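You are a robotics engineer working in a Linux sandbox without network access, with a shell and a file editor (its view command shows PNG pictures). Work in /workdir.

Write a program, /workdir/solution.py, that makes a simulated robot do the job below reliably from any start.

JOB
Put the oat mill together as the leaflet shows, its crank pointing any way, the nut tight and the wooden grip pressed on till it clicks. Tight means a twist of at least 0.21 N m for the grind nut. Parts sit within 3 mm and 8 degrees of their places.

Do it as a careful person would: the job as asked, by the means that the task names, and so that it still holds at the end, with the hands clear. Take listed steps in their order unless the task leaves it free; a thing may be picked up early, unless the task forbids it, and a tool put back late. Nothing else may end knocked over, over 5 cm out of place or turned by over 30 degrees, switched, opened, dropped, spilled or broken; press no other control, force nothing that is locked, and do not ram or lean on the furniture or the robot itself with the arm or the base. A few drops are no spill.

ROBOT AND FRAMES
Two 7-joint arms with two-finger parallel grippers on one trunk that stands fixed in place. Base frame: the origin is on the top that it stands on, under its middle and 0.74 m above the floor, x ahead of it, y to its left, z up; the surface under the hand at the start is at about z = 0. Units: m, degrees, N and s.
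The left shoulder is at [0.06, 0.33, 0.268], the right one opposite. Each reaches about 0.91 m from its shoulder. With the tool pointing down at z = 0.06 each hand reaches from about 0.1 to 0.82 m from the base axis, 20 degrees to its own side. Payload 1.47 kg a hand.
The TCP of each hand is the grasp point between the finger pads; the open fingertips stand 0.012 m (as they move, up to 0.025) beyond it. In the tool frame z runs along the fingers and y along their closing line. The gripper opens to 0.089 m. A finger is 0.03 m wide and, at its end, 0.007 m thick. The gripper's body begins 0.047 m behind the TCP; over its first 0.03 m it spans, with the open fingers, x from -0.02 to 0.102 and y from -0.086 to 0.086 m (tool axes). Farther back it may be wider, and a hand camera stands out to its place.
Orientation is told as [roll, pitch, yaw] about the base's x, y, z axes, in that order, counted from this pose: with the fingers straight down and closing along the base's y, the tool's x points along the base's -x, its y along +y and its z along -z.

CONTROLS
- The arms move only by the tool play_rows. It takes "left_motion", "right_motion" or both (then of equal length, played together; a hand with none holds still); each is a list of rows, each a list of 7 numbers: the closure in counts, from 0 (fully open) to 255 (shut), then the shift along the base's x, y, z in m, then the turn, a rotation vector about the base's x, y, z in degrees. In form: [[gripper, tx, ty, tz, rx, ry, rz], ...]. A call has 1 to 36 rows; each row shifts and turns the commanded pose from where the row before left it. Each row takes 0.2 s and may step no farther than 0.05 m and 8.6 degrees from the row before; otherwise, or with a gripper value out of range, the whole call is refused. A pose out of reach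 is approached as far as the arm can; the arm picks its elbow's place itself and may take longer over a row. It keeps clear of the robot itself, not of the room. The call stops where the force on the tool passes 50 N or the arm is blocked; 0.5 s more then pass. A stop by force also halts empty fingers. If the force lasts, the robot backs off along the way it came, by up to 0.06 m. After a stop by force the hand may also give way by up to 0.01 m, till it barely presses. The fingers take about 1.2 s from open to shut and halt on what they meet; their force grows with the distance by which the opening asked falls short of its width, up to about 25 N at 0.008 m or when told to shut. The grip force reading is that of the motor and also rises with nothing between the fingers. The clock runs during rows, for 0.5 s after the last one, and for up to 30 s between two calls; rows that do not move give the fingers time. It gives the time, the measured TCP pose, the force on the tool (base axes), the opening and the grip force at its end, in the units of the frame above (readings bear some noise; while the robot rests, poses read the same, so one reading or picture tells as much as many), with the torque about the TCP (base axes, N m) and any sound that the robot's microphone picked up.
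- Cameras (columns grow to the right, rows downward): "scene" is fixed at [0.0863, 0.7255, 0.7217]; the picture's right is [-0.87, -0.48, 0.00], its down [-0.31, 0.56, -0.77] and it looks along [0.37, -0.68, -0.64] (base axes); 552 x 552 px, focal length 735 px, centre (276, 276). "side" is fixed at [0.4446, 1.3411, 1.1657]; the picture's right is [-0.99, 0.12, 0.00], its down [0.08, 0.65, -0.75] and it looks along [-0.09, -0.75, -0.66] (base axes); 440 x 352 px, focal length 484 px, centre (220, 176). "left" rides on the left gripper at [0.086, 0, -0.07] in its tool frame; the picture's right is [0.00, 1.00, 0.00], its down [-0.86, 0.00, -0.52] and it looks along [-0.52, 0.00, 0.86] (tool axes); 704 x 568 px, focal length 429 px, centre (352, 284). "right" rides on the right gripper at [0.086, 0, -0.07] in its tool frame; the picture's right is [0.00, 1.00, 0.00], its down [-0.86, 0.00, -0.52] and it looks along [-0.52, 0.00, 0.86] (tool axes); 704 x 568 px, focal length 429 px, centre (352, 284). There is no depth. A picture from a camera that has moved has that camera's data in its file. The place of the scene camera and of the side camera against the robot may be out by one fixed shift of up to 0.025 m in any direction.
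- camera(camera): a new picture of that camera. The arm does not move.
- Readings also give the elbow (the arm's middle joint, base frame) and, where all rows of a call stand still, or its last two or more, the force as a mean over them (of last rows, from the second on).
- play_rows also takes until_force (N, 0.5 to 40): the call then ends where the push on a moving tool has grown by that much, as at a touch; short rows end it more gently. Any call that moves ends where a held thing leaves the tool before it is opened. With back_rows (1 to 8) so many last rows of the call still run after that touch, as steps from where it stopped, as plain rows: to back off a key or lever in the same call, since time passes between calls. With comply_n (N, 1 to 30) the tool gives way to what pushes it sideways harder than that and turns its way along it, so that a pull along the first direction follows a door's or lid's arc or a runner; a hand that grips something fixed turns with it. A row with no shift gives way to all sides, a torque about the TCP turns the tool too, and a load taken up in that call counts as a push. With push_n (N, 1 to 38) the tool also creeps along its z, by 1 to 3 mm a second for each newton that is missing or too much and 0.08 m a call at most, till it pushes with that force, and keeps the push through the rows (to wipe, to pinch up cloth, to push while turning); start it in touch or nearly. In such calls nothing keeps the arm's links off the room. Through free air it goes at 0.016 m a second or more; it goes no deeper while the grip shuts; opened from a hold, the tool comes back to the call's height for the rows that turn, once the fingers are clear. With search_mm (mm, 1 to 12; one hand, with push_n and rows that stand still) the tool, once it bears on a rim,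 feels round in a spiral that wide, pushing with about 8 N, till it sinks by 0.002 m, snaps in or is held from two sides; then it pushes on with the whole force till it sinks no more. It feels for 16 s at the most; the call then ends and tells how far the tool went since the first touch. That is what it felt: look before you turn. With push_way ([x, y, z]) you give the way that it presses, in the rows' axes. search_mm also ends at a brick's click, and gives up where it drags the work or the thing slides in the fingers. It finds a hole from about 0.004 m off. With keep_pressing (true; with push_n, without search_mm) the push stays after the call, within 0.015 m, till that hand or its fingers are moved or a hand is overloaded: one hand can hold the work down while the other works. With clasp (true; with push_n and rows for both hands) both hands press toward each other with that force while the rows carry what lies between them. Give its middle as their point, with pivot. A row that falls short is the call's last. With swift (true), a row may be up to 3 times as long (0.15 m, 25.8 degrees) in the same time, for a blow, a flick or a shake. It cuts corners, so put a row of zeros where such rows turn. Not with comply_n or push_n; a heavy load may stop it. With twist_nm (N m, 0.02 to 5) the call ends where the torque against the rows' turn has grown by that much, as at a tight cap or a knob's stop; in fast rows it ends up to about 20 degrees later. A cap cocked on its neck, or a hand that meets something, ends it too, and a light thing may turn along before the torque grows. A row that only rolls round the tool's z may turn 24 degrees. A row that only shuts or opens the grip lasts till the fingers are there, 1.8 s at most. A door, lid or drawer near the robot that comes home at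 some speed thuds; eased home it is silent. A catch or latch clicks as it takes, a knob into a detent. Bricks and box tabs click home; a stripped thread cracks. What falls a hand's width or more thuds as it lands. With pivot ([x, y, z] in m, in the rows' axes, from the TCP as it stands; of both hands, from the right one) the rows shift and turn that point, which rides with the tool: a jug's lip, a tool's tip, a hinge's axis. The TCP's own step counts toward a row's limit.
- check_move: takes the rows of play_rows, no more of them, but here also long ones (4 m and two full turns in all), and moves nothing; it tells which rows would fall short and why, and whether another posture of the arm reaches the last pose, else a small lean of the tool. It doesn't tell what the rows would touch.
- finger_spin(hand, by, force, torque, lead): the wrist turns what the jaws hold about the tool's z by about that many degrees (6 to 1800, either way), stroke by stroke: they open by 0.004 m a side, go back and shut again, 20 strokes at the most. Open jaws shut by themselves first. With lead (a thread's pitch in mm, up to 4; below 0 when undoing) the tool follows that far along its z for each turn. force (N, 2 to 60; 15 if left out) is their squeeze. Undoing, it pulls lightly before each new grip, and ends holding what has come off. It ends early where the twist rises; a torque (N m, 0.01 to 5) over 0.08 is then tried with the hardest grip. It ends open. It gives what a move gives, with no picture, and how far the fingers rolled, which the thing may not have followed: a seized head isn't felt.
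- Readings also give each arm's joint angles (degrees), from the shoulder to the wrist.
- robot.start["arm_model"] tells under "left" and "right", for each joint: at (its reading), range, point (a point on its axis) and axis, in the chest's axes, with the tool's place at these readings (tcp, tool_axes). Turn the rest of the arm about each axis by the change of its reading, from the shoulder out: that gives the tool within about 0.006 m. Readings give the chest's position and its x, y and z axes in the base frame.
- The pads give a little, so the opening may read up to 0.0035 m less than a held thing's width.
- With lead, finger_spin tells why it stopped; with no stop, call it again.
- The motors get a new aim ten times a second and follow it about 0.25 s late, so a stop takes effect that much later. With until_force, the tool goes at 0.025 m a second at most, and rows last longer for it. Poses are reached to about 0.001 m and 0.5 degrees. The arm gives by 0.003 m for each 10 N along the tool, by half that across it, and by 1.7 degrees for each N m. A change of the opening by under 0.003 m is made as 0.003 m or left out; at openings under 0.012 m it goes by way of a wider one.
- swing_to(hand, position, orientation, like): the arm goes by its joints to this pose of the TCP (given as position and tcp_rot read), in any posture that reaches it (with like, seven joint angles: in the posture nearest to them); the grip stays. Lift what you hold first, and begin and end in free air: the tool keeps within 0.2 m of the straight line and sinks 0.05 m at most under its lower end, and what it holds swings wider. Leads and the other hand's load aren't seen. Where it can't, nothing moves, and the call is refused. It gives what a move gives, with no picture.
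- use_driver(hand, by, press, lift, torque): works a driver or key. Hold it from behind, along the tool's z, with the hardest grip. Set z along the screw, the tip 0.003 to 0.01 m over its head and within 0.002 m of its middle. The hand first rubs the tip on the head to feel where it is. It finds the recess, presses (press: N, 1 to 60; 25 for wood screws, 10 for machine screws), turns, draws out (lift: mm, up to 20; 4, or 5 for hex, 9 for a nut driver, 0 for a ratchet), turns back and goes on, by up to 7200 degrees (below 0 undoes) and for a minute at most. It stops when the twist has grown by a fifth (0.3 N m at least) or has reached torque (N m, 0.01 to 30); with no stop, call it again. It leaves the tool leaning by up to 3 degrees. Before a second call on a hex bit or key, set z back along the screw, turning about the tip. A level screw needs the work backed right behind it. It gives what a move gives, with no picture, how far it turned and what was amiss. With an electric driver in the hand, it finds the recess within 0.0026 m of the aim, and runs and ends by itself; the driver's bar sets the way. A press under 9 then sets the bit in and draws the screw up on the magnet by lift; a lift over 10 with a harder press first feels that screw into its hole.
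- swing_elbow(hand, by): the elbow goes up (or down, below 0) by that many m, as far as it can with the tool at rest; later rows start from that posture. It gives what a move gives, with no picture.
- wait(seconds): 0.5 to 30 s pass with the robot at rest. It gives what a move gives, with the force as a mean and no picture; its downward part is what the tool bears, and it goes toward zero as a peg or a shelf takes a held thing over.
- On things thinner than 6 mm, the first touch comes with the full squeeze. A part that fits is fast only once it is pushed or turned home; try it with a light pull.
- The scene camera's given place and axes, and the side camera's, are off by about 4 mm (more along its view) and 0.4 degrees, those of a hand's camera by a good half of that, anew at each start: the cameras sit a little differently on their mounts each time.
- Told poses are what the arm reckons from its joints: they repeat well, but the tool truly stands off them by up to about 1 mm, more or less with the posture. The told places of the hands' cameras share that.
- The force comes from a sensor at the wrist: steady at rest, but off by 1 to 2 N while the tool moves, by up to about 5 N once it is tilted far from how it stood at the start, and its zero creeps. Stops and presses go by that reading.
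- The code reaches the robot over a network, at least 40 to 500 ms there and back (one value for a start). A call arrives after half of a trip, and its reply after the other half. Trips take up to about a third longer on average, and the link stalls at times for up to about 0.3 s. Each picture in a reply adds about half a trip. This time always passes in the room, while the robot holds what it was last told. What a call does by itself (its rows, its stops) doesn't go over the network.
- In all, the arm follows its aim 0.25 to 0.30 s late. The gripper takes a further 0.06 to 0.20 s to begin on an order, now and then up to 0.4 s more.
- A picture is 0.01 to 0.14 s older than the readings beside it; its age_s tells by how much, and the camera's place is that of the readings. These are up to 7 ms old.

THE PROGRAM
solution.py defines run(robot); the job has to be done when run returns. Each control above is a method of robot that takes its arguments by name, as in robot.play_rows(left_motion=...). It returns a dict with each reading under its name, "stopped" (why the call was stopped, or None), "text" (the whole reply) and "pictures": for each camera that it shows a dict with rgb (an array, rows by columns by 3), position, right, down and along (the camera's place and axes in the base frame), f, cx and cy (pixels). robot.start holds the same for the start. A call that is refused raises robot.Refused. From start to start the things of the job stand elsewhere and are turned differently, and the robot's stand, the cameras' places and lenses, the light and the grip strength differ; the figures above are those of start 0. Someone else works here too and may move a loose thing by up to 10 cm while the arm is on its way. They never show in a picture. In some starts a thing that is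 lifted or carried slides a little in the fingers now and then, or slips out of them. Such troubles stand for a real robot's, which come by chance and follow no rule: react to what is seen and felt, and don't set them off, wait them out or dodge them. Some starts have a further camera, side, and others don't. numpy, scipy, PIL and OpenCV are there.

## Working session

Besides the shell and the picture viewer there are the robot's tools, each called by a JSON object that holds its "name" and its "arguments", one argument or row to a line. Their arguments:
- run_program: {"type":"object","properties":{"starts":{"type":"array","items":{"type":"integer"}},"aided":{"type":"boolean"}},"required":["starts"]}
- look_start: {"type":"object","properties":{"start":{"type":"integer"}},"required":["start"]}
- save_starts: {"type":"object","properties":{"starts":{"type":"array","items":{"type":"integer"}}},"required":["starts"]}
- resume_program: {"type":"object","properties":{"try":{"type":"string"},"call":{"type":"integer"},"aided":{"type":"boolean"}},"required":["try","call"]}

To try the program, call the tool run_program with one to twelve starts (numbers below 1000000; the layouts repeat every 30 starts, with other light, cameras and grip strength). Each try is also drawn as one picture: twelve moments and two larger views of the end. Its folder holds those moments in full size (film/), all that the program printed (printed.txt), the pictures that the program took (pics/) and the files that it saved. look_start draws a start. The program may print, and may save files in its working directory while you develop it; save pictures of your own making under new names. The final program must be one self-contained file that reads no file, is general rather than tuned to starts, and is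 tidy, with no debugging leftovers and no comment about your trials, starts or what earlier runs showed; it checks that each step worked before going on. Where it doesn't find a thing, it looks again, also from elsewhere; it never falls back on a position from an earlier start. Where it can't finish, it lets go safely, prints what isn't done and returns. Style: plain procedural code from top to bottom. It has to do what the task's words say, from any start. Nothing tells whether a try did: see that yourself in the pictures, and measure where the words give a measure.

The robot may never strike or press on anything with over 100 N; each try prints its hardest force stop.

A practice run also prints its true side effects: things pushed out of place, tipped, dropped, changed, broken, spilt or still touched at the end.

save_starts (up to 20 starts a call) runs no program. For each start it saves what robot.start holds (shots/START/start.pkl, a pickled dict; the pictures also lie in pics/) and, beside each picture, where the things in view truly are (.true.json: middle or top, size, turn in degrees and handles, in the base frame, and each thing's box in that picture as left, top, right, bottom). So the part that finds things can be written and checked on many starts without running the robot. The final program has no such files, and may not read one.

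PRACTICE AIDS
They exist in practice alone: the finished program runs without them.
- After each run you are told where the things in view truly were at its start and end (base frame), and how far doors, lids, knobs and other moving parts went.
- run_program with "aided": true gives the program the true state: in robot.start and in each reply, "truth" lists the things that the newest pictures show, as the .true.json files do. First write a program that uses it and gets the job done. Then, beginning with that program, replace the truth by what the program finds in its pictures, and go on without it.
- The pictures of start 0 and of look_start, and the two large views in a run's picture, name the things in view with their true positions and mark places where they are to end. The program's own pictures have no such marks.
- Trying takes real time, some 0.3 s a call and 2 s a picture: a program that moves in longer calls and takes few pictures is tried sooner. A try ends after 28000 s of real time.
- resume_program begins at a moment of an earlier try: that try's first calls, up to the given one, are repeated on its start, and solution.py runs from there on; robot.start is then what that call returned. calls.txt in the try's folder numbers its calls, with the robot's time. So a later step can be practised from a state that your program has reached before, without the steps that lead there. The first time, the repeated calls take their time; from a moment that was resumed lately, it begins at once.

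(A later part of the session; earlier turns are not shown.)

```bash
cd /workdir && cat src/p3_vision.py src/p4_find.py
```

```text
# ---------------------------------------------------------------- fitting shapes to pictures

def new_picture(told, hand, tool, opening):
    """A hand camera's picture with what the fitting needs."""
    rgb = cv2.GaussianBlur(told["rgb"].astype(np.float32), (0, 0), 0.7)
    log_rgb = np.log(rgb + 25)
    light = log_rgb.mean(2)
    features = np.dstack([light, 1.6 * (log_rgb[..., 0] - log_rgb[..., 1]), 1.2 * (log_rgb[..., 1] - log_rgb[..., 2])])
    U, _, Vt = np.linalg.svd(np.stack([told["right"], told["down"], told["along"]], 1))
    picture = {"hand": hand, "features": features * 100, "tool": tool, "opening": opening, "cache": {},
               "glare": rgb[..., :2].min(2) > 238, "hidden by": [],
               "told": (np.array(told["position"], float), U @ Vt), "f": told["f"],
               "centre": np.array([told["cx"], told["cy"]]) - 0.5}
    picture["fingers"], picture["claimed"] = np.zeros((2, *light.shape), np.uint8)
    tip = fingertip(opening)
    for s in (-1, 1):
        for half_x, (y0, y1), (z0, z1) in ((0.018, (-0.0025, 0.012), (tip + 0.003, tip - 0.045)),
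                                           (0.018, (-0.004, 0.03), (tip - 0.04, -0.06))):
            corners = [(x, s * (opening / 2 + y), z) for x in (-half_x, half_x) for y in (y0, y1) for z in (z0, z1)]
            local = (np.array(corners) @ tool[1].T + tool[0] - picture["told"][0]) @ picture["told"][1]
            pixels = local[:, :2] / np.maximum(local[:, 2:], 0.01) * picture["f"] + picture["centre"]
            cv2.fillConvexPoly(picture["fingers"], cv2.convexHull(pixels.astype(np.int32)), 1)
    return picture


def take_picture(robot, world, hand):
    told = robot.camera(camera=hand)["pictures"][hand]
    picture = new_picture(told, hand, tool_pose(world, hand), opening_of(world, hand))
    world["shots"] = world.get("shots", 0) + 1; picture["id"] = world["shots"]; picture["raw"] = told["rgb"]  #DBG
    pickle.dump(dict(told, rgb=cv2.imencode(".png", told["rgb"])[1], hand=hand, tool=picture["tool"], opening=picture["opening"], world={k: v for k, v in world.items() if k not in ("evidence", "reading", "heard", "survey")}), open("s%03d.pkl" % world["shots"], "wb"))  #DBG
    log("  picture", world["shots"], hand, "t", world["reading"]["t"])  #DBG
    return picture


def show(world, pictures, form, pose, title):  #DBG
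    for pic in pictures:  #DBG
        s = project_shape(world, pic, form, pose[0][None], pose[1][None]); px = s["pixels"][0][s["all"][0] > 0]  #DBG
        lo, hi = px.min(0), px.max(0); c = (lo + hi) / 2; half = min(max(hi - lo) / 2 * 1.25 + 12, 400); k = 150 / half  #DBG
        M = np.array([[k, 0, -k * (c[0] - half)], [0, k, -k * (c[1] - half)]])  #DBG
        im = cv2.warpAffine(pic["raw"][:, :, ::-1], M, (300, 300), flags=cv2.INTER_CUBIC)  #DBG
        for p, w, n in zip(s["pixels"][0], s["weights"][0], s["normals"][0]):  #DBG
            q = M @ [*p, 1]; t = np.array([n[1], -n[0]]) * 2.5  #DBG
            if w > 0.05: cv2.line(im, tuple(((q - t) * 16).astype(int).tolist()), tuple(((q + t) * 16).astype(int).tolist()), (255, 0, 0), 1, cv2.LINE_AA, 4)  #DBG
        cv2.imwrite("o%03d_%s.jpg" % (pic["id"], title), im)  #DBG


def camera_of(world, picture):
    return compose(picture["told"], world["mount"][picture["hand"]])


def pixels_of(world, picture, points):
    """Where points show in a picture, and whether they do."""
    position, R = camera_of(world, picture)
    local = (points - position) @ R
    pixels = local[..., :2] / np.maximum(local[..., 2:], 0.01) * picture["f"] + picture["centre"]
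    rows, columns = picture["fingers"].shape
    u, v = np.clip(pixels[..., 0], 0, columns - 1), np.clip(pixels[..., 1], 0, rows - 1)
    shown = (local[..., 2] > 0.03) & (u > 2) & (u < columns - 3) & (v > 2) & (v < rows - 3)
    index = (v + 0.5).astype(int) * columns + (u + 0.5).astype(int)
    between_pads = np.abs((points - picture["tool"][0]) @ picture["tool"][1][:, 1]) < picture["opening"] / 2 + 0.002
    shown &= (picture["fingers"].ravel()[index] == 0) | between_pads
    return pixels, shown, index, local


def project_shape(world, picture, form, positions, rotations):
    """A shape's edges in a picture, for many poses at once."""
    position, R = camera_of(world, picture)
    points, tangents, weights = outline(form, np.einsum("hi,hij->hj", position - positions, rotations))
    points = points @ rotations.transpose(0, 2, 1) + positions[:, None]
    pixels, shown, index, local = pixels_of(world, picture, points)
    tangents = tangents @ (rotations.transpose(0, 2, 1) @ R)
    along = tangents[..., :2] - local[..., :2] * (tangents[..., 2:] / np.maximum(local[..., 2:], 0.01))
    length = np.linalg.norm(along, axis=-1)
    if len(positions) == 1 and picture["hidden by"]:
        rays = points[0, :, None] + unit(position - points[0])[:, None] * np.geomspace(0.002, 0.12, 20)[:, None]
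        shown &= clearance(rays, 0, picture["hidden by"]) > -0.0008
    return {"points": points, "local": local, "pixels": pixels, "index": index, "all": weights * np.minimum(length, 1),
            "normals": along[..., ::-1] * (1, -1) / np.maximum(length, 1e-6)[..., None],
            "weights": weights * shown * np.minimum(length, 1)}


def edge_maps(picture, spread):
    """How clearly an edge of each of eight directions passes within so many pixels."""
    if spread not in picture["cache"]:
        if spread:
            kernel = cv2.getStructuringElement(cv2.MORPH_ELLIPSE, (2 * spread + 1, 2 * spread + 1))
            maps = [cv2.blur(cv2.dilate(m, kernel), (spread | 1, spread | 1)) for m in edge_maps(picture, 0)]
        else:
            gx, gy = (cv2.Sobel(picture["features"], cv2.CV_32F, k, 1 - k, scale=1 / 8) for k in (1, 0))
            xx, xy, yy = (cv2.GaussianBlur((a * b).sum(2), (0, 0), 0.8) for a, b in ((gx, gx), (gx, gy), (gy, gy)))
            total = np.sqrt(xx + yy)
            crest = np.maximum(total - 0.8 * cv2.GaussianBlur(total, (0, 0), 3), 0) / (total + 1e-6)
            maps = []
            for a in np.arange(8) * np.pi / 8:
                aligned = np.maximum((xx - yy) * math.cos(2 * a) + 2 * xy * math.sin(2 * a), 0) / (xx + yy + 1e-6)
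                strength = total * np.minimum(crest * 2.5, 1)
                maps.append((255 * aligned ** 2 * strength ** 2 / (strength ** 2 + 1.5 ** 2)).astype(np.uint8))
        picture["cache"][spread] = np.array(maps)
    return picture["cache"][spread]


def edge_support(world, pictures, form, positions, rotations, tolerance):
    """For many poses: the share of the shape's edges that the pictures bear out, and in how many views' worth."""
    found, total, views = (np.zeros(len(positions)) for _ in range(3))
    for picture in pictures:
        _, shown, _, local = pixels_of(world, picture, positions)
        inside = np.flatnonzero(shown) if len(positions) > 50 else np.arange(len(positions))
        if not len(inside):
            continue
        spread = int(np.clip(round(tolerance * picture["f"] / max(np.median(local[inside, 2]), 0.05)), 1, 8))
        maps = edge_maps(picture, spread).reshape(8, -1)
        for part in np.array_split(inside, 1 + len(inside) // 1500):
            seen = project_shape(world, picture, form, positions[part], rotations[part])
            direction = np.rint(np.arctan2(seen["normals"][..., 1], seen["normals"][..., 0]) * (8 / np.pi)).astype(int)
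            unclaimed = 1 - picture["claimed"].ravel()[seen["index"]]
            found[part] += (maps[direction % 8, seen["index"]] * unclaimed * seen["weights"]).sum(1) / 255
            total[part] += seen["weights"].sum(1)
            views[part] += seen["weights"].sum(1) / (seen["all"].sum(1) + 1e-6)
    return found / (total + 1e-6), views


def edge_offsets(picture, pixels, normals, reach):
    """How far along its normal the nearest clear edge lies from each pixel, and how clear that edge is."""
    steps = np.arange(-reach - 1.5, reach + 1.75, 0.5)
    profile = 0
    for aside in (-1.2, 0, 1.2):
        at = (pixels + aside * normals[:, ::-1] * (1, -1))[:, None] + steps[:, None] * normals[:, None]
        profile = profile + cv2.remap(picture["features"], at.astype(np.float32), None, cv2.INTER_LINEAR,
                                      borderMode=cv2.BORDER_REPLICATE) / 3
    slope = np.linalg.norm(profile[:, 2:] - profile[:, :-2], axis=2)
    before, middle, after, steps = slope[:, :-2], slope[:, 1:-1], slope[:, 2:], steps[2:-2]
    peak = (middle >= before) & (middle > after)
    merit = peak * middle / (middle + 5) * np.exp(-0.5 * (steps / (0.7 * reach)) ** 2)
    rows, best = np.arange(len(pixels)), merit.argmax(1)
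    a, b, c = before[rows, best], middle[rows, best], after[rows, best]
    return steps[best] + 0.25 * (a - c) / np.minimum(a - 2 * b + c, -1e-6) * peak[rows, best], \
        peak[rows, best] * b ** 2 / (b ** 2 + 2.0 ** 2)


def stiffness(shift, tilt, R=np.eye(3)):
    """How firmly a pose is believed: spreads in m and degrees along and about the axes of R."""
    frame = np.kron(np.eye(2), R)
    return frame @ np.diag(1 / np.concatenate([np.ones(3) * shift, np.radians(np.ones(3) * tilt)]) ** 2) @ frame.T


def fit(world, bodies, reaches, calibrate=False):
    """Moves bodies (form, pose, firm, pictures) onto the edges in their pictures, with the camera mounts if asked."""
    priors = [body["pose"] for body in bodies]
    size = 6 * len(bodies) + 12
    for reach in reaches:
        H, g = np.zeros((size, size)), np.zeros(size)
        for k, body in enumerate(bodies):
            own = np.arange(6 * k, 6 * k + 6)
            H[np.ix_(own, own)] += body["firm"]
            g[own] -= body["firm"] @ difference(body["pose"], priors[k])
            for picture in body["pictures"]:
                seen = project_shape(world, picture, body["form"], body["pose"][0][None], body["pose"][1][None])
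                use = seen["weights"][0] > 0.05
                if use.sum() < 6:
                    continue
                points, local, pixels, normals, weights = (seen[key][0, use] for key in
                                                           ("points", "local", "pixels", "normals", "weights"))
                span = float(np.clip(reach * picture["f"] / local[:, 2].mean(), 1.5, 22))
                offsets, clear = edge_offsets(picture, pixels, normals, span)
                weights = weights * clear / (1 + (offsets / (0.4 * span)) ** 2) / max(1.0, 0.15 * span)
                in_camera = np.column_stack([normals, -(normals * local[:, :2]).sum(1) / local[:, 2]])
                in_camera *= picture["f"] / local[:, 2:]
                in_world = in_camera @ camera_of(world, picture)[1].T
                J = np.hstack([in_world, np.cross(points - body["pose"][0], in_world),
                               -in_camera, -np.cross(local, in_camera)])
                both = np.concatenate([own, size - 12 + 6 * HANDS.index(picture["hand"]) + np.arange(6)])
                H[np.ix_(both, both)] += J.T @ (J * weights[:, None])
                g[both] += J.T @ (weights * offsets)
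        if calibrate:
            for k, hand in enumerate(HANDS):
                own = size - 12 + 6 * k + np.arange(6)
                H[np.ix_(own, own)] += stiffness(0.002, 0.2)
                g[own] -= stiffness(0.002, 0.2) @ difference(world["mount"][hand], (np.zeros(3), np.eye(3)))
        used = size if calibrate else size - 12
        step = np.linalg.solve(H[:used, :used], g[:used]).reshape(-1, 6)
        for body, change in zip(bodies, step):
            body["pose"] = nudged(body["pose"], change)
        for hand, change in zip(HANDS, step[len(bodies):]):
            world["mount"][hand] = nudged(world["mount"][hand], change)


# ---------------------------------------------------------------- finding things

FAINT = 0.38


def table_grey(pictures):
    """The commonest colour in these pictures."""
    samples = np.vstack([picture["features"][picture["fingers"] == 0][::23] for picture in pictures])
    grey = np.median(samples, 0)
    for spread in (25, 15, 10):
        grey = np.median(samples[np.hypot(*(samples - grey)[:, 1:].T) < spread], 0)
    return grey


def colour_support(world, pictures, name, points):
    """For each set of points, how well the pictures show the thing's colour there."""
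    mean, spread = COLOURS[name]
    found, total = np.zeros(len(points)), np.zeros(len(points))
    for picture in pictures:
        _, shown, index, _ = pixels_of(world, picture, points)
        off = (picture["features"].reshape(-1, 3)[index] - world["grey"][picture["hand"]] - mean) / spread
        like = 1 / (1 + ((off ** 2).sum(-1) / 3) ** 2)
        like = np.maximum(like, 0.6 * (name in GLEAMING) * picture["glare"].ravel()[index])
        found += (like * shown).sum(1)
        total += shown.sum(1)
    return found / np.maximum(total, 1)


def enclosed(world, pictures, points, radius):
    """How clearly edges of all directions lie within this radius of each point."""
    found, total = np.zeros(len(points)), np.zeros(len(points))
    for picture in pictures:
        _, shown, index, local = pixels_of(world, picture, points)
        if shown.any():
            size = 2 * int(radius * picture["f"] / np.median(local[shown, 2])) + 5
            maps = edge_maps(picture, 0) * (1 - picture["claimed"])
            sums = [cv2.blur(m.astype(np.float32), (size, size)).ravel()[index] for m in maps]
            found += shown * np.minimum(np.sort(sums, 0)[1] * size / 255, 1)
            total += shown
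    return found / np.maximum(total, 1)


def grid(centre, half_x, half_y, step):
    x, y = np.meshgrid(np.arange(-half_x, half_x + 1e-6, step), np.arange(-half_y, half_y + 1e-6, step))
    return np.stack([x.ravel() + centre[0], y.ravel() + centre[1], np.zeros(x.size)], 1)


def outside_board(points, board):
    """Distance of points from a board's edge as seen from above, below zero on it."""
    return (np.abs((points - board[0]) @ board[1][:, :2]) - BOARD_SIZE[:2] / 2).max(-1)


def ground_height(world, points):
    height = np.zeros(points.shape[:-1])
    for board in world["boards"]:
        height[outside_board(points, board) < -0.002] = BOARD_SIZE[2]
    if "stand" in world["poses"]:
        from_shaft = np.linalg.norm((points - world["poses"]["stand"][0])[..., :2], axis=-1)
        height[from_shaft < PARTS["stand"]["radius"] - 0.004] = 0.018 + 0.002 * ("pan" in world["mill"])
    return height


def middle_of(name, pose):
    return pose[0] + pose[1][:, 2] * PARTS[name]["height"] / 2


def rims_of(solid):
    """Points round a solid's top and bottom rim."""
    a = np.arange(12) * np.pi / 6
    rim = np.stack([np.cos(a), np.sin(a)], 1) * solid["half"][0] if solid["round"] else \
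        np.array([(1, 1), (1, -1), (-1, 1), (-1, -1)]) * solid["half"][:2]
    return solid["centre"] + np.array([(x, y, s * solid["half"][2]) for x, y in rim for s in (-1, 1)]) @ solid["R"].T


def hull_of(name):
    return np.vstack([rims_of(solid) for solid in PARTS[name]["solids"]])


def claim(world, pictures, solids):
    """Marks where these solids show, so that their edges are not taken for those of something else."""
    for picture in pictures:
        picture["claimed"][:] = 0
        for solid in solids:
            pixels, _, _, local = pixels_of(world, picture, rims_of(solid))
            if local[:, 2].min() > 0.02:
                hull = cv2.convexHull(np.rint(pixels).astype(np.int32))
                cv2.fillConvexPoly(picture["claimed"], hull, 1)
                cv2.polylines(picture["claimed"], [hull], True, 1, 4)


def at_rest(world, name, spots, rotations):
    """The positions of a part that lies with its middle over these spots."""
    positions = (spots - rotations[:, :, 2] * PARTS[name]["height"] / 2) * (1, 1, 0)
    if name != "stand":
        hull = hull_of(name) @ rotations.transpose(0, 2, 1) + positions[:, None]
        positions[:, 2] = (ground_height(world, hull) - hull[..., 2]).max(1)
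    return positions


def flesh_of(name):
    """Points in a part's material, where a picture shows its colour."""
    part, a = PARTS[name], np.arange(8) * np.pi / 4
    r = {"sleeve": 0.002, "grip": 0.005}.get(name, part["radius"] * 0.68)
    z = part["height"] * (np.linspace(0.1, 0.8, 8) if name in ("sleeve", "grip") else np.full(8, 0.85))
    return np.stack([r * np.cos(a), r * np.sin(a), z], 1)


def ways_to_lie(world, name, any_way):
    """The rotations that are tried for a part: upright, against a board's edge, or tumbled."""
    slants = [(0, 0)]
    if name == "grip" or any_way and name != "stand":
        slants += [(180, 0)] + [(90, a) for a in range(0, 360, 15)] + [(t, a) for t in (60, 120) for a in range(0, 360, 30)]
    if any_way and name != "stand":
        slants += [(t, a) for t in (15, 35, 145, 165) for a in range(0, 360, 45)]
    elif name not in ("stand", "sleeve", "crank", "grip"):
        slants += [(t, a) for t in ((9,) if name == "pan" else (14, 28, 45)) for a in range(0, 360, 90)]
    spins = {"crank": range(0, 360, 15 if any_way else 6), "sleeve": (0, 30, 60)}.get(name, (0,))
    return np.array([turn(EZ, a) @ turn(EY, tilt) @ turn(EZ, spin) for tilt, a in slants for spin in spins])


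def merit(world, name, pictures, positions, rotations, tolerance):
    edges, views = edge_support(world, pictures, PARTS[name]["form"], positions, rotations, tolerance)
    colour = colour_support(world, pictures, name, flesh_of(name) @ rotations.transpose(0, 2, 1) + positions[:, None])
    return edges * np.minimum(colour * 1.6, 1) * np.interp(views, (0, 0.5, min(len(pictures), 2)), (0, 0.8, 1))


def merit_of(world, name, pictures, pose):
    return merit(world, name, pictures, pose[0][None], pose[1][None], 0.0006)[0]


def best_spin(world, name, pictures, pose):
    """Turns a square-holed part about its own axis till the square fits."""
    rotations = np.array([pose[1] @ turn(EZ, a) for a in range(-45, 45, 4)])
    support = edge_support(world, pictures, PARTS[name]["form"], np.tile(pose[0], (len(rotations), 1)), rotations, 0.0006)
    return pose[0], rotations[np.argmax(support[0])]


def polish(world, name, pictures, pose, reach=0.003):
    """Fits a loose part; one that is nearly level is taken to stand level if that fits about as well."""
    results = []
    for level in (False, True):
        start, firm = pose, stiffness((0.003, 0.003, 0.001), (4, 4, 4))
        if level:
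            pose = results[0][1]
            sign = np.sign(pose[1][2, 2])
            if angle_between(sign * pose[1][:, 2], EZ) > 7:
                break
            R = upright_to(sign * pose[1][:, 2]).T @ pose[1]
            position = at_rest(world, name, middle_of(name, pose)[None], R[None])[0]
            position[2] += 0.01 * round((pose[0][2] - position[2]) / 0.01) * (name == "crank")
            start, firm = (position, R), stiffness((0.003, 0.003, 0.0001), (0.02, 0.02, 4))
        body = {"form": PARTS[name]["form"], "pose": start, "firm": firm, "pictures": pictures}
        fit(world, [body], [reach] * 2 * (not level) + [0.0018] * 2)
        if PARTS[name]["sides"] == 4:
            body["pose"] = best_spin(world, name, pictures, body["pose"])
        fit(world, [body], [0.0015, 0.001, 0.001])
        results.append((merit_of(world, name, pictures, body["pose"]) + 0.05 * level, body["pose"]))
    return max(results, key=lambda result: result[0])


def search(world, name, pictures, spots, any_way=False):
    """The merit and pose of the best match for a part over these spots."""
    part = PARTS[name]
    others = part_solids(world, name) + world["holders"] * (name not in ("crank", "sleeve"))
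    claim(world, pictures, others * (not any_way))
    taken = world["room"] + others + world["false leads"].get(name, [])
    middles = spots + EZ * (ground_height(world, spots) + part["height"] / 2)[:, None]
    spots, middles = (a[clearance(middles[:, None], 0, taken) > 0.002] for a in (spots, middles))
    lying = (0.4, 0.4, 0.4) if any_way else (1, 1, 1)
    promise = colour_support(world, pictures, name, middles[:, None] + (flesh_of(name) - EZ * part["height"] / 2) * lying)
    promise *= enclosed(world, pictures, middles, part["radius"] * 1.3 + 0.004)
    if part["radius"] > 0.02:
        some = promise > 0.1
        upright = np.tile(np.eye(3), (some.sum(), 1, 1))
        rim = shape(ring(part["radius"], part["height"] / 2, (0, 1), (0, 1), count=24))
        promise[some] += edge_support(world, pictures, rim, middles[some], upright, 0.003)[0] * 3 * promise[some]
    ways = ways_to_lie(world, name, any_way)
    spots = spots[np.argsort(-promise)[:min(np.sum(promise > 0.03), int(np.clip(60000 // len(ways) // (1 + 5 * (name == "crank")), 80, 24 / part["radius"])))]]
    if not len(spots):
        return 0.0, None
    rotations = np.tile(ways, (len(spots), 1, 1))
    positions = at_rest(world, name, np.repeat(spots, len(ways), 0), rotations)
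    if name == "crank" and not any_way:
        positions, rotations = np.vstack([positions, positions + 0.01 * EZ]), np.vstack([rotations, rotations])
    rough = merit(world, name, pictures, positions, rotations, 0.002)
    results = []
    while len(results) < 7 and rough.max() > 0.15:
        k = np.argmax(rough)
        results.append(polish(world, name, pictures, (positions[k], rotations[k])))
        alike = (rotations[:, :, 2] @ rotations[k, :, 2] > 0.9) | (len(results) > 2)
        rough[alike & (np.linalg.norm(positions - positions[k], axis=1) < 0.011)] = 0
    claim(world, pictures, [])
    world["dbg"] = [(round(m, 2), middle_of(name, p).round(3)) for m, p in results]  #DBG
    return max(results, key=lambda result: result[0], default=(0.0, None))


def on_shaft(world, name):
    position = world["poses"][name][0]
    return name != "stand" and np.linalg.norm((position - seat_of(world, name)[0])[:2]) < 0.012 and position[2] > 0.012


def seat_of(world, name, yaw=0.0):
    """A part's pose in the mill."""
    below = world["poses"]["stand"][0] if name != "grip" else compose(world["poses"]["crank"], (CRANK_PIN, np.eye(3)))[0]
    return below * (1, 1, 0) + EZ * PARTS[name]["seat"], turn(EZ, yaw)


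def search_shaft(world, name, pictures):
    """The merit and pose of the best match for a part that sits on the mill, at its seat or caught above it."""
    seat = seat_of(world, name)[0]
    heights = np.arange(0, SHAFT_TIP + 0.001 - seat[2], 0.001)
    yaws = np.arange(0, 360 / PARTS[name]["sides"], 4) if PARTS[name]["sides"] else [0]
    positions = np.repeat(seat + heights[:, None] * EZ, len(yaws), 0)
    rotations = np.tile([turn(EZ, yaw) for yaw in yaws], (len(heights), 1, 1))
    rough, results = merit(world, name, pictures, positions, rotations, 0.001), []
    for k, spread, bonus in ((np.argmax(rough[:len(yaws)]), 0.0002, 0.1), (np.argmax(rough), 0.002, 0.0)):
        body = {"form": PARTS[name]["form"], "pose": (positions[k], rotations[k]), "pictures": pictures,
                "firm": stiffness((0.0006, 0.0006, spread), (0.05, 0.05, 3))}
        fit(world, [body], [0.002, 0.0015, 0.001])
        results.append((merit_of(world, name, pictures, body["pose"]), body["pose"], bonus))
    log("    on shaft", [(round(r[0], 2), round(r[1][0][2] * 1000, 1)) for r in results])  #DBG
    return max(results, key=lambda result: result[0] + result[2])[:2]


def find_flat(world, name, form, inner, pictures, spots, yaws):
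    """Finds a board or the leaflet, which stand on the table; inner are points of its colour."""
    colour = colour_support(world, pictures, name, spots[:, None] + inner)
    best = np.argsort(-colour)[:1200]
    rotations = np.tile([turn(EZ, yaw) for yaw in yaws], (len(best), 1, 1))
    positions = np.repeat(spots[best], len(yaws), 0)
    support, views = edge_support(world, pictures, form, positions, rotations, 0.005)
    support *= np.repeat(colour[best], len(yaws)) * np.clip(views, 0, 1)
    k = np.argmax(support)
    log("flat", name, support[k], positions[k])  #DBG
    body = {"form": form, "pose": (positions[k], rotations[k]), "pictures": pictures,
            "firm": stiffness((0.01, 0.01, 0.0001), (0.02, 0.02, 3))}
    fit(world, [body], [0.008, 0.008, 0.005])
    return body if support[k] > 0.15 else None


def find_cloth(world, pictures, spots):
    """Low drums that cover the cloth."""
    teal = colour_support(world, pictures, "cloth", (spots + 0.015 * EZ)[:, None]) > 0.55
    high = colour_support(world, pictures, "cloth", (spots + 0.05 * EZ)[:, None]) > 0.55
    return [tube(spot, np.eye(3), 0.012, 0.1 if tall else 0.04) for spot, tall in zip(spots[teal], high[teal])]


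def fixed_solids():
    """The table and the robot's own stand."""
    return [block((0.3, 0, -0.5), np.eye(3), (3, 3, 1)), tube((0, 0, 0.05), np.eye(3), 0.08, 0.13),
            tube((-0.085, 0, 0.45), upright_to(np.array([-0.24, 0, 1.0])), 0.03, 0.75),
            block((-0.15, 0, 0.85), np.eye(3), (0.2, 0.2, 0.2))] + \
        [tube((0.06, y, 0), np.eye(3), 0.066, 0.03) for y in (-0.33, 0.33)]


def part_solids(world, *but):
    return [solid for name, pose in world["poses"].items() if name not in but
            for solid in placed(PARTS[name]["solids"], pose)]


def solids_of(world, *but):
    """Everything that is to be kept clear of, except the parts named."""
    return world["room"] + world["holders"] + part_solids(world, *but)


def read_room(world, pictures):
    """Finds the boards, the leaflet and the cloth, and how the cameras sit on the hands."""
    every = pictures["left"] + pictures["right"]
    world["grey"] = {hand: table_grey(pictures[hand]) for hand in HANDS}
    boards = [find_flat(world, "board", BOARD, grid((0, 0), 0.1, 0.1, 0.05) + 0.01 * EZ, pictures[hand],
                        grid((0.35, -0.28 * SIDE[hand]), 0.16, 0.24, 0.007), range(-18, 19, 3)) for hand in HANDS]
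    if None in boards:
        return False
    fit(world, boards, [0.006, 0.006, 0.004, 0.003, 0.002, 0.002], calibrate=True)
    world["boards"], world["evidence"] = [board["pose"] for board in boards], boards
    middle = np.mean([position for position, _ in world["boards"]], 0)
    paper = np.array([y * EY + up * LEAFLET_SLOPE for y in np.linspace(-0.2, 0.2, 21) for up in (0.006, 0.03)])
    leaflet = find_flat(world, "leaflet", LEAFLET, paper, every, grid(middle + 0.16 * EX, 0.05, 0.15, 0.005), (-3, 0, 3))
    if leaflet is None:
        return False
    sheet = block(LEAFLET_SLOPE * 0.164 + np.cross(EY, LEAFLET_SLOPE) * 0.05, upright_to(LEAFLET_SLOPE), (0.1, 0.43, 0.34))
    wall_x, wall_y = leaflet["pose"][0][0] + 0.19, world["boards"][1][0][1] - 0.33
    world["room"] = fixed_solids() + placed([sheet], leaflet["pose"], 0.002) + [
        block((wall_x + 0.5, 0, 0.5), np.eye(3), (1, 3, 2)), block((0.3, wall_y - 0.5, 0.5), np.eye(3), (3, 1, 2)),
        block((wall_x + 0.25, 0, 1.2), np.eye(3), (1, 3, 1))]
    world["room"] += [block(position + 0.005 * EZ, R, BOARD_SIZE) for position, R in world["boards"]]
    world["holders"] = placed(HOLDERS, world["boards"][1])
    world["cloth"] = find_cloth(world, every, grid(middle, 0.3, 0.6, 0.018))
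    world["leaflet"] = leaflet["pose"]  #DBG
    return True
```

```bash
cd /workdir && cat src/p5_handle.py
```

```text
# ---------------------------------------------------------------- looking round

OPEN_HAND = hand_spheres(FULL_OPENING)
SURVEY_VIEWS = ((0.33, -0.14, -90), (0.44, -0.28, 180), (0.33, -0.40, 90))


def go(robot, world, hand, routes, costs, balls, solids):
    """Swings to the beginning of the best route; gives its index, or None if there is none."""
    for _ in range(2):
        planned = plan(world, hand, routes, costs, balls, solids)
        if planned is None:
            return None
        world["parked"].discard(hand)
        if swing(robot, world, hand, planned[2]):
            return planned[1]
        check_hold(world)
    return None


def go_to_view(robot, world, hand, x, y, yaw, solids, height=0.42):
    """Puts the hand's camera over this place, looking down; y and yaw count as for the right hand."""
    rotations = [tool_rotation(SIDE[hand] * (yaw + off), 18) for off in (0, -10, 10, -25, 25)]
    routes = [[(np.array([x, SIDE[hand] * y, height]) - R @ CAMERA_ON_TOOL, R)] for R in rotations]
    return go(robot, world, hand, routes, np.array([0, 0, 0, 0.5, 0.5]), OPEN_HAND, solids) is not None


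def park(robot, world, hand):
    """Takes an empty hand up and to its own side."""
    if hand not in world["parked"]:
        if world["closure"][hand]:
            set_fingers(robot, world, hand, FULL_OPENING)
        if go_to_view(robot, world, hand, *SURVEY_VIEWS[2], solids_of(world)):
            world["parked"].add(hand)


def survey(robot, world, hand, solids, aside=0.0):
    """Pictures of this hand's half of the table from three sides."""
    pictures = []
    for x, y, yaw in SURVEY_VIEWS:
        if go_to_view(robot, world, hand, x - abs(aside), y + aside, yaw, solids):
            pictures.append(take_picture(robot, world, hand))
    world["parked"].add(hand)
    return pictures


def table_spots(world):
    middle = np.mean([position for position, _ in world["boards"]], 0)
    return grid((0.33, middle[1]), 0.28, 0.56, 0.004)


def look_round(robot, world):
    """Finds the room, the stand and the parts."""
    unknown_room = fixed_solids() + [
        block((0.3, 0, 0.09), np.eye(3), (2, 2, 0.18)), block((0.75, 0, 0.1), np.eye(3), (0.35, 2, 0.36)),
        block((0.3, -1.0, 0.5), np.eye(3), (3, 1, 2)), block((1.15, 0, 0.5), np.eye(3), (1, 3, 2)),
        block((0.9, 0, 1.2), np.eye(3), (1, 3, 1))]
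    pictures = {hand: [] for hand in HANDS}
    for aside in (0.0, 0.05):
        for hand in HANDS:
            pictures[hand] += survey(robot, world, hand, unknown_room, aside)
        if all(pictures.values()) and read_room(world, pictures):
            break
    else:
        raise Trouble("the parts boards are not found")
    every = pictures["left"] + pictures["right"]
    for name in ("stand", "pan", "hopper", "runner", "bed", "crank", "sleeve", "nut", "collar", "grip"):
        score, pose = search(world, name, every, table_spots(world))
        log("survey", name, world["dbg"][:3], pose and pose[0], pose and pose[1][:, 2])  #DBG
        if score > FAINT:
            world["poses"][name] = pose
            note_evidence(world, name, every, score)
    calibrate(world)
    if "stand" not in world["poses"]:
        find_again(robot, world, "stand")


def note_evidence(world, name, pictures, score):
    """Keeps clear pictures of a part that stands level, for working out how the cameras sit."""
    pose = world["poses"][name]
    if score > 0.7 and is_level(pose) and len(world["evidence"]) < 22:
        world["evidence"].append({"form": PARTS[name]["form"], "pose": pose, "pictures": pictures,
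                                  "firm": stiffness((0.005, 0.005, 0.0001), (0.02, 0.02, 4))})


def calibrate(world):
    if "resumed" in world: return  #DBG
    fit(world, world["evidence"], [0.002, 0.0015, 0.001], calibrate=True)
    for body in world["evidence"]:
        for picture in body["pictures"]:
            picture["cache"].clear()
    log("  mounts", [(world["mount"][h][0] * 1000, np.degrees(rotvec(world["mount"][h][1]))) for h in HANDS])  #DBG


def mill_solids(world):
    return [solid for name in world["mill"] for solid in placed(PARTS[name]["solids"], world["poses"][name])]


def look_at_mill(world, pictures):
    """Brings the mill's place up to date; tells how far it has moved, or None if it isn't seen."""
    base = "pan" if "pan" in world["mill"] else "stand"
    form, (position, R) = PARTS[base]["form"], world["poses"][base]
    spots = grid(position, 0.111, 0.111, 0.003) + EZ * position[2]
    support, views = edge_support(world, pictures, form, spots, np.tile(R, (len(spots), 1, 1)), 0.002)
    support *= np.minimum(views / min(len(pictures), 2) / 0.5, 1)
    k = np.argmax(support - 0.1 * (np.linalg.norm(spots - position, axis=1) > 0.003))
    body = {"form": form, "pose": (spots[k], R), "pictures": pictures, "firm": stiffness((0.005, 0.005, 0.0003), 0.02)}
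    fit(world, [body], [0.003, 0.002, 0.0015, 0.001])
    moved = (body["pose"][0] - position) * (1, 1, 0)
    log("  mill", round(support[k], 2), moved * 1000, body["pose"][0][2] * 1000)  #DBG
    if support[k] < 0.3:
        return None
    for name in world["mill"]:
        world["poses"][name] = shifted(world["poses"][name], moved)
    return np.linalg.norm(moved)


def search_any_way(world, name, pictures, spots):
    """Looks for a part lying as usual, then on the shaft, then tumbled."""
    best = search(world, name, pictures, spots)
    if name != "stand" and "stand" in world["poses"]:
        best = max(best, search_shaft(world, name, pictures), key=lambda result: result[0])
    if best[0] < 0.62:
        score, pose = search(world, name, pictures, spots, any_way=True)
        best = max(best, (score - 0.06, pose), key=lambda result: result[0])
    return best


def find_again(robot, world, name):
    """Surveys the table anew for a part that is not where it was."""
    if name in world["poses"]:
        world["last seen"][name] = world["poses"].pop(name)[0]
    last = world["last seen"].get(name, EY if name in ("pan", "bed", "runner") else -EY)
    first = "left" if last[1] > 0 else "right"
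    best = (0.0, None)
    for aside in (0.0, 0.06):
        for hand in (first, other_hand(first)):
            park(robot, world, other_hand(hand))
            pictures = survey(robot, world, hand, solids_of(world) + [block((0.3, 0, 0), np.eye(3), (2, 2, 0.2))], aside)
            if name != "stand":
                look_at_mill(world, pictures)
            best = max(best, search_any_way(world, name, pictures, table_spots(world)), key=lambda result: result[0])
            log("find again", name, hand, best)  #DBG
            if best[0] > 0.55:
                break
        if best[0] > FAINT:
            world["poses"][name] = best[1]
            return
    raise Trouble("the %s is not found" % PARTS[name]["title"])


def look_at(world, name, pictures):
    """Brings a loose part's pose up to date from close pictures; tells how well it fits."""
    known = world["poses"][name]
    for picture in pictures:
        picture["hidden by"] = []
    if on_shaft(world, name):
        look_at_mill(world, pictures)
        score, pose = search_shaft(world, name, pictures)
    else:
        score, pose = polish(world, name, pictures, known)
        if score < 0.7 or name == "grip":
            near = search(world, name, pictures, grid(middle_of(name, known), 0.012, 0.012, 0.003))
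            score, pose = max((score, pose), near, key=lambda result: result[0])
    if score < 0.5:
        wide = search_any_way(world, name, pictures, grid(middle_of(name, known), 0.13, 0.13, 0.004))
        score, pose = max((score, pose), wide, key=lambda result: result[0])
    if pose is not None:  #DBG
        log("  look at", name, round(score, 2), pose[0] * 1000, pose[1][:, 2], round(heading(pose[1][:, 0]), 1), "moved", (middle_of(name, pose) - middle_of(name, known)) * 1000)  #DBG
        show(world, pictures[-1:], PARTS[name]["form"], pose, name)  #DBG
    if score > FAINT:
        world["poses"][name] = pose
    return score


# ---------------------------------------------------------------- picking up and setting down

def width_of(name):
    return 2 * PARTS[name]["held"][0]


def gape_for(name):
    return width_of(name) + 0.018


def holds_of(name):
    """Ways to hold a part: the tool's pose in the part's frame, the lean from the part's axis, and a cost."""
    _, low, high = PARTS[name]["held"]
    tip, line_of_touch = fingertip(width_of(name)), np.linspace(low, high, 25) - (low + high) / 2
    holds = []
    for lean in (*range(-180, -30, 10), *range(-30, 40, 5), *range(40, 180, 10)):
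        R = tool_rotation(0, lean)
        for x in (-0.009, -0.005, 0, 0.005, 0.009):
            for depth in (-0.001, 0.001, 0.0028, 0.0045, 0.007, 0.01, 0.014):
                touch = np.array([x, 0, tip - depth]) + line_of_touch[:, None] * R[2]
                bite = np.mean((np.abs(touch[:, 0]) < 0.014) & (touch[:, 2] < tip - 0.0005)) * (high - low)
                if bite > 0.003:
                    cost = 0.008 / bite + abs(x) * 40 + abs(depth - 0.01) * 25
                    holds.append(((EZ * (low + high) / 2 - R @ (x, 0, tip - depth), R), lean, cost))
    return holds


def room_for(tools, balls, solids):
    return hand_clearance(np.array([p for p, _ in tools]), np.array([R for _, R in tools]), balls, solids)


def fitting_costs(world, name, holds):
    """What it costs to put the part into the mill with each hold; infinite where that won't do."""
    stack = [solid for below in world["mill"] for solid in placed(PARTS[below]["solids"][:3 if below != "crank" else 1],
                                                                  world["poses"][below])]
    seat = seat_of(world, name)
    room = room_for([compose(seat, hold) for hold, _, _ in holds], hand_spheres(width_of(name) + 0.008),
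                    stack if name != "grip" else placed(PARTS["crank"]["solids"], world["poses"]["crank"]))
    leans = np.array([lean for _, lean, _ in holds])
    least, most = {"nut": (0, 0), "grip": (-10, 10), "sleeve": (-20, 30), "collar": (-35, 50)}.get(name, (-35, 40))
    fine = (room > 0.0015) & (leans >= least) & (leans <= most)
    if name == "nut":
        fine &= np.array([abs(hold[0][0]) < 0.001 for hold, _, _ in holds])
    return np.where(fine, np.maximum(leans / 40, -leans / 20) + np.maximum(0.005 - room, 0) * 300, np.inf)


def setting_tilts(name, holds, upside_down):
    """For each hold, the best tilt at which the part can be let go on the table, and what that costs."""
    costs, tilts = np.full(len(holds), np.inf), np.zeros(len(holds))
    choices = [(tilt, 5.5 + (tilt / 9) ** 2) for tilt in (0, -6, 6, -12, 12, -18, 18)]
    choices += [(s * tilt, 10 + ((tilt - 90) / 15) ** 2) for s in (-1, 1) for tilt in (75, 90, 100, 110)] * upside_down
    for tilt, cost in choices:
        R = turn(EY, tilt)
        pose = (-EZ * (hull_of(name) @ R[2]).min(), R)
        room = room_for([compose(pose, hold) for hold, _, _ in holds], hand_spheres(width_of(name)), fixed_solids()[:1])
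        leans = np.array([wrap(lean + tilt) for _, lean, _ in holds])
        total = cost + ((leans - 8) / 45) ** 4 + np.where((room > 0.0012) & (leans > -45) & (leans < 62), 0, np.inf)
        tilts[total < costs], costs = tilt, np.minimum(costs, total)
    return tilts, costs


def way_up(R):
    """The direction nearest to the vertical in which open fingers come away from what is between them."""
    return unit(EZ - R[:, 1] * R[2, 1])


def grasps_for(world, name):
    """Tool poses that take the part where it lies, with their costs, and whether each can put it straight into the mill."""
    pose, holds = world["poses"][name], holds_of(name)
    fitting = fitting_costs(world, name, holds)
    setting = setting_tilts(name, holds, bool(pose[1][2, 2] < -0.35))[1]
    if name == "nut" and not is_level(pose):
        fitting[:] = np.inf
    turns = {"sleeve": range(0, 360, 90), "crank": (0, 180)}.get(name, range(0, 360, 15))
    options = []
    for spin in turns:
        frame = compose(pose, (np.zeros(3), turn(EZ, spin)))
        for (hold, lean, cost), fit_cost, set_cost in zip(holds, fitting, setting):
            tool = compose(frame, hold)
            if min(fit_cost, set_cost) < np.inf and tool[1][2, 2] < -0.45 and abs(tool[1][2, 1]) < 0.45:
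                cost += min(fit_cost, set_cost) + abs(tool[1][2, 1]) * 2 + max(tool[1][2, 2] + 0.85, 0) * 3
                options.append({"tool": tool, "cost": cost, "direct": fit_cost <= set_cost, "kind": (spin, lean)})
    if not options:
        return []
    tools, others = [option["tool"] for option in options], solids_of(world, name)
    gaping = hand_spheres(gape_for(name))
    floors = [solid for solid in others if solid["centre"][2] + solid["half"][2] < 0.0101]
    shut = room_for(tools, hand_spheres(width_of(name)), others)
    options, shut = [option for option, room in zip(options, shut) if room > 0.0012], shut[shut > 0.0012]
    if not options:
        return []
    tools = [option["tool"] for option in options]
    around = [solid for solid in solids_of(world) if not any(solid is floor for floor in floors)]
    room = np.min([room_for([shifted(tool, way_up(tool[1]) * up) for tool in tools], gaping, around)
                   for up in (0, 0.012, 0.025, 0.045, 0.07)], 0)
    low = np.minimum(shut, room_for(tools, gaping, floors))
    soft = room_for(tools, gaping, world["cloth"])
    best = {}
    for option, free, above_floor, from_cloth in zip(options, room, low, soft):
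        option["cost"] += max(0.006 - free, 0) * 400 + max(0.0025 - above_floor, 0) * 250 + max(0.005 - from_cloth, 0) * 120
        if free > 0.001 and above_floor > 0.0012 and option["cost"] < best.get(option["kind"], {"cost": np.inf})["cost"]:
            best[option["kind"]] = option
    least = min((option["cost"] for option in best.values()), default=0)
    return [dict(option, least=least) for option in best.values()]


def lift_for(world, name):
    """How far a part is raised straight up before the arm swings."""
    return SHAFT_TIP + 0.015 - world["poses"][name][0][2] if on_shaft(world, name) else 0.085


def go_over(robot, world, name):
    """Brings the better hand over the part; gives that hand and the grasp that it has in view."""
    grasps = grasps_for(world, name)
    if not grasps:
        return None
    lift = max(lift_for(world, name), 0.06)
    routes = [[shifted(grasp["tool"], way_up(grasp["tool"][1]) * up) for up in (lift, lift / 2, 0)] for grasp in grasps]
    costs, solids = np.array([grasp["cost"] for grasp in grasps]), solids_of(world)
    near = "left" if world["poses"][name][0][1] > 0 else "right"
    choice = None
    for hand, handicap in ((near, 0.0), (other_hand(near), 1.5)):
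        if choice is None or choice[0] > costs.min() + handicap + 2.5:
            park(robot, world, other_hand(hand))
            planned = plan(world, hand, routes, costs + handicap, OPEN_HAND, solids)
            if planned and (choice is None or planned[0] < choice[0]):
                choice = (*planned, hand)
    if choice is None:
        return None
    _, index, path, hand = choice
    log(" grasp", name, hand, grasps[index]["kind"], "direct", grasps[index]["direct"], round(grasps[index]["cost"], 2), "of", len(grasps))  #DBG
    if world["closure"][hand]:
        set_fingers(robot, world, hand, FULL_OPENING)
    world["parked"].discard(hand)
    path = joint_path(world, hand, path[-1], OPEN_HAND, solids)
    return (hand, grasps[index]) if path and swing(robot, world, hand, path) else None


def same_grasp(world, name, grasp):
    """The grasp that is most like a planned one, now that the part is known better; None if there is none."""
    best, least, grasps = None, np.inf, grasps_for(world, name)
    if grasps and min(other["cost"] for other in grasps) < grasp["least"] - 3:
        return None
    for other in grasps:
        change = difference(other["tool"], grasp["tool"])
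        shift, spin = np.linalg.norm(change[:3]), np.degrees(np.linalg.norm(change[3:]))
        if shift < 0.02 and spin < 17 and other["cost"] < grasp["cost"] + 1.5 and other["cost"] + spin / 12 < least:
            best, least = other, other["cost"] + spin / 12
    return best


def over(grasp, up):
    return shifted(grasp["tool"], way_up(grasp["tool"][1]) * up)


def is_level(pose):
    return pose[1][2, 2] > 0.9999


def inspect(robot, world, name):
    """Close pictures from both ends of a part that lies askew."""
    pose, solids, pictures = world["poses"][name], solids_of(world), []
    hand = "left" if pose[0][1] > 0 else "right"
    park(robot, world, other_hand(hand))
    for end in (0, 180):
        views = [(off, lean) for off in range(-60, 61, 20) for lean in (0, 15, 30)]
        rotations = [tool_rotation(heading(pose[1][:, 2]) + end + off, lean) for off, lean in views]
        tools = [(middle_of(name, pose) - R[:, 2] * 0.085, R) for R in rotations]
        free = np.flatnonzero(room_for(tools, OPEN_HAND, solids) > 0.012)
        costs = np.array([abs(off) / 40 + lean / 20 for off, lean in views])
        if len(free) and go(robot, world, hand, [[tools[k]] for k in free], costs[free], OPEN_HAND, solids) is not None:
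            if world["closure"][hand]:
                set_fingers(robot, world, hand, FULL_OPENING)
            pictures = still_true(world, name, pictures, take_picture(robot, world, hand))
    return pictures


def still_true(world, name, pictures, new):
    """Looks at a part in a new picture and those of the earlier ones in which it lies at the same place."""
    if pictures:
        known = world["poses"][name]
        score = look_at(world, name, pictures + [new])
        if min(merit_of(world, name, [picture], world["poses"][name]) for picture in pictures + [new]) > max(0.5 * score, 0.25):
            world["score"] = score
            return pictures + [new]
        world["poses"][name] = known
    world["score"] = look_at(world, name, [new])
    return [new] if world["score"] > FAINT else []


def give_up_lead(robot, world, name):
    """The part is not where it was thought to be."""
    place = middle_of(name, world["poses"][name])
    world["false leads"].setdefault(name, []).append(tube(place, np.eye(3), 0.006, 0.1))
    find_again(robot, world, name)


def reach_round(robot, world, name):
    """Brings open fingers round a part, looking on the way; gives the hand and the grasp, or None to begin again."""
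    pictures = [] if on_shaft(world, name) or is_level(world["poses"][name]) else inspect(robot, world, name)
    arrived = go_over(robot, world, name)
    if arrived is None:
        world["last seen"][name] = world["poses"].pop(name)[0]
        raise Trouble("the %s is out of reach" % PARTS[name]["title"])
    hand, grasp = arrived
    pictures = still_true(world, name, pictures, take_picture(robot, world, hand))
    if not pictures:
        return give_up_lead(robot, world, name)
    if is_level(world["poses"][name]):
        pictures = pictures[-1:]
    grasp = same_grasp(world, name, grasp)
    if grasp is None:
        return None
    world["closure"][hand] = closure_for(gape_for(name))
    stop = move(robot, world, hand, over(grasp, 0.04), 0.012)
    pictures = still_true(world, name, pictures, take_picture(robot, world, hand))
    score = world["score"]
    if not stop and len(pictures) > 1:
        if not on_shaft(world, name):
            note_evidence(world, name, pictures, score)
            calibrate(world)
            world["poses"][name] = polish(world, name, pictures, world["poses"][name], 0.001)[1]
        grasp = same_grasp(world, name, grasp)
        if grasp and not move(robot, world, hand, over(grasp, 0.03), 0.012):
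            stop = move(robot, world, hand, over(grasp, 0.003), 0.004, until_force=6) or \
                move(robot, world, hand, grasp["tool"])
            last = take_picture(robot, world, hand)
            shown = merit(world, name, [last], *(a[None] for a in world["poses"][name]), 0.0015)[0]
            log("  at grasp", stop, round(shown, 2), force_on(world, hand))  #DBG
            show(world, [last], PARTS[name]["form"], world["poses"][name], name + "_at")  #DBG
            if not stop and shown > 0.5 * score:
                return hand, grasp
    rise(robot, world, hand, 0.06)
    return None


def rise(robot, world, hand, height):
    tool = world["aim"][hand]
    move(robot, world, hand, shifted(tool, (way_up(tool[1]) if world["held"] is None else EZ) * height), 0.012)


def is_holding(world):
    held = world["held"]
    return abs(opening_of(world, held["hand"]) - width_of(held["name"]) + 0.001) < 0.0045


def check_hold(world):
    if world["held"] and not is_holding(world):
        raise Trouble("the %s is not in the fingers" % PARTS[world["held"]["name"]]["title"])


def pick_up(robot, world, name, hand):
    """Shuts the fingers that stand round a part, and lifts it."""
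    lift = lift_for(world, name)
    set_fingers(robot, world, hand, 0)
    position, R = compose(invert(tool_pose(world, hand)), world["poses"][name])
    axis = unit(R[:, 2] * (1, 0, 1))
    middle = middle_of(name, (position, R)) * (1, 0, 1)
    R = turn(np.cross(R[:, 2], axis) + 1e-9, angle_between(R[:, 2], axis)) @ R
    world["held"] = {"name": name, "hand": hand, "pose": (middle - axis * PARTS[name]["height"] / 2, R),
                     "sure": is_level(world["poses"][name])}
    log("  closed", opening_of(world, hand), force_on(world, hand), "hold", world["held"]["pose"][0] * 1000, "was y", position[1] * 1000)  #DBG
    check_hold(world)
    move(robot, world, hand, shifted(world["aim"][hand], EZ * 0.02), 0.005)
    rise(robot, world, hand, lift - 0.02)
    log("  lifted", opening_of(world, hand), force_on(world, hand))  #DBG
    check_hold(world)
    world["false leads"].pop(name, None)


def in_tool_frame(picture):
    return dict(picture, told=compose(invert(picture["tool"]), picture["told"]), tool=(np.zeros(3), np.eye(3)))


def look_in_hand(world, pictures):
    """Measures how the held part sits in the fingers."""
    held = world["held"]
    name, (position, R) = held["name"], held["pose"]
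    form, pictures = PARTS[name]["form"], [dict(in_tool_frame(picture), **{"hidden by": []}) for picture in pictures]
    pivot = position + R[:, 2] * np.mean(PARTS[name]["held"][1:])
    about = np.stack([np.cross(EY, R[:, 2]), EY, R[:, 2]], 1)
    results = []
    for across, handicap in (((0,), 0.0), (np.arange(-0.01, 0.0101, 0.0015), 0.15 if held["sure"] else 0.05)):
        slides = np.array([(x, z, pitch) for x in across for z in np.arange(-0.016, 0.0081, 0.001)
                           for pitch in range(-42, 43, 6)])
        turns = from_rotvec(np.radians(slides[:, 2:]) * EY)
        positions = pivot + turns @ (position - pivot) + slides[:, :1] * about[:, 0] + slides[:, 1:2] * about[:, 2]
        support = edge_support(world, pictures[-1:], form, positions, turns @ R, 0.0006)[0]
        k = np.argmax(support - np.linalg.norm(slides * (12, 8, 0.003), axis=1))
        body = {"form": form, "pose": (positions[k], turns[k] @ R), "pictures": pictures,
                "firm": stiffness((0.0006 if handicap else 0.00015, 0.0002, 0.001), (0.1, 2 if slides[k, 2] else 0.3, 2), about)}
        fit(world, [body], [0.0015, 0.0015])
        if PARTS[name]["sides"] == 4 and name != "sleeve":
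            body["pose"] = best_spin(world, name, pictures, body["pose"])
        fit(world, [body], [0.0012, 0.0008, 0.0008])
        score = edge_support(world, pictures, form, body["pose"][0][None], body["pose"][1][None], 0.0003)[0][0]
        results.append((score - handicap, body["pose"]))
        log("  in hand", handicap, round(score, 2), (body["pose"][0] - position) @ about * 1000, np.degrees(rotvec(body["pose"][1] @ R.T)) @ about)  #DBG
        if score > 0.75 and held["sure"]:
            break
    score, held["pose"] = max(results, key=lambda result: result[0])
    show(world, pictures[-1:], form, held["pose"], name + "_hand")  #DBG
    return score


def tool_for(world, pose):
    """The tool's pose that puts the held part there."""
    return compose(pose, invert(world["held"]["pose"]))


def held_pose(world):
    return compose(tool_pose(world, world["held"]["hand"]), world["held"]["pose"])


def loaded_hand(world):
    """Spheres that cover the hand and what it holds."""
    held = world["held"]
    points = hull_of(held["name"]) @ held["pose"][1].T + held["pose"][0]
    return np.vstack([hand_spheres(width_of(held["name"])), np.column_stack([points, np.full(len(points), 0.004)])])


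def present_hold(world):
    """The held part's hold in the terms of holds_of, and the turn of the part about its axis in it."""
    position, R = invert(world["held"]["pose"])
    spin = turn(EZ, heading(R[:, 1]) - 90)
    position, R = spin.T @ position, spin.T @ R
    return ((position, R), math.degrees(math.atan2(R[2, 0], -R[0, 0])), 0.0), spin


def free_spots(world, name):
    """Level places with room round them, and what each costs."""
    hand = world["held"]["hand"]
    spots = grid((0.33, -0.2 * SIDE[hand]), 0.12, 0.22, 0.02)
    reach = np.linalg.norm(hull_of(name)[:, :2], axis=1).max()
    tall = [solid for solid in solids_of(world, name) + world["cloth"] if solid["centre"][2] + solid["half"][2] > 0.0101]
    room = clearance((spots + 0.018 * EZ)[:, None], reach, tall)
    edge = np.min([np.abs(outside_board(spots, board)) for board in world["boards"]], 0) - reach
    from_shoulder = np.linalg.norm((spots - world["model"][hand]["point"][0])[:, :2], axis=1)
    costs = np.maximum(0.07 - room, 0) * 30 + np.maximum(0.03 - edge, 0) * 40 + np.abs(from_shoulder - 0.34) * 4
    costs[(room < 0.012) | (edge < 0.004)] = np.inf
    chosen = []
    while len(chosen) < 7 and costs.min() < np.inf:
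        k = np.argmin(costs)
        chosen.append((spots[k], costs[k]))
        costs[np.linalg.norm(spots - spots[k], axis=1) < 0.05] = np.inf
    return chosen


def lower(robot, world, hand, depth, step, force):
    """Goes straight down till it is that deep or meets something; tells whether it did meet something."""
    count = max(1, math.ceil(depth / step))
    stop = play(robot, world, hand, [[world["closure"][hand], 0, 0, -float(depth) / count, 0, 0, 0]] * count, until_force=force)
    log("    lower", round(depth, 4), stop, force_on(world, hand), world["held"] and held_pose(world)[0] * 1000)  #DBG
    check_hold(world)
    return bool(stop)


def let_go(robot, world, height, margin=0.014):
    """Opens the fingers and takes the hand straight up."""
    held = world["held"]
    world["poses"][held["name"]] = held_pose(world)
    set_fingers(robot, world, held["hand"], width_of(held["name"]) + margin)
    world["held"] = None
    rise(robot, world, held["hand"], height)


def set_down(robot, world):
    """Stands the held part on a free place, as upright as the hold allows."""
    name, hand = world["held"]["name"], world["held"]["hand"]
    look_in_hand(world, [take_picture(robot, world, hand)])
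    hold, spin = present_hold(world)
    tilts, cost = setting_tilts(name, [hold], bool(abs(hold[1]) > 70))
    tilt = tilts[0] if cost[0] < np.inf else np.clip(hold[1], -20, 35) - hold[1]
    routes, costs, solids = [], [], solids_of(world, name)
    for spot, spot_cost in free_spots(world, name):
        rotations = np.array([turn(EZ, yaw) @ turn(EY, tilt) @ spin.T for yaw in range(0, 360, 30)])
        tools = [tool_for(world, pose) for pose in zip(at_rest(world, name, np.tile(spot, (12, 1)), rotations), rotations)]
        room = np.min([room_for([shifted(tool, EZ * up) for tool in tools], hand_spheres(gape_for(name)), solids)
                       for up in (0.002, 0.03, 0.06)], 0)
        routes += [[shifted(tool, EZ * up) for up in (0.07, 0.035, 0)] for tool, free in zip(tools, room) if free > 0]
        costs += [spot_cost] * int(np.sum(room > 0))
    log(" set down", name, "lean", round(hold[1]), "tilt", tilt, len(routes))  #DBG
    index = go(robot, world, hand, routes, np.array(costs), loaded_hand(world), solids) if routes else None
    if index is None:
        raise Trouble("there is no place for the %s" % PARTS[name]["title"])
    check_hold(world)
    move(robot, world, hand, shifted(routes[index][-1], EZ * 0.025), 0.015)
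    lower(robot, world, hand, 0.02, 0.004, 5) or lower(robot, world, hand, 0.009, 0.001, 3)
    let_go(robot, world, 0.07, 0.018)
    position, R = world["poses"][name]
    rested = upright_to(R[:, 2]).T @ R if R[2, 2] > 0.8 else R
    world["poses"][name] = at_rest(world, name, middle_of(name, (position, R))[None], rested[None])[0], rested
    look_at(world, name, [take_picture(robot, world, hand)])
```

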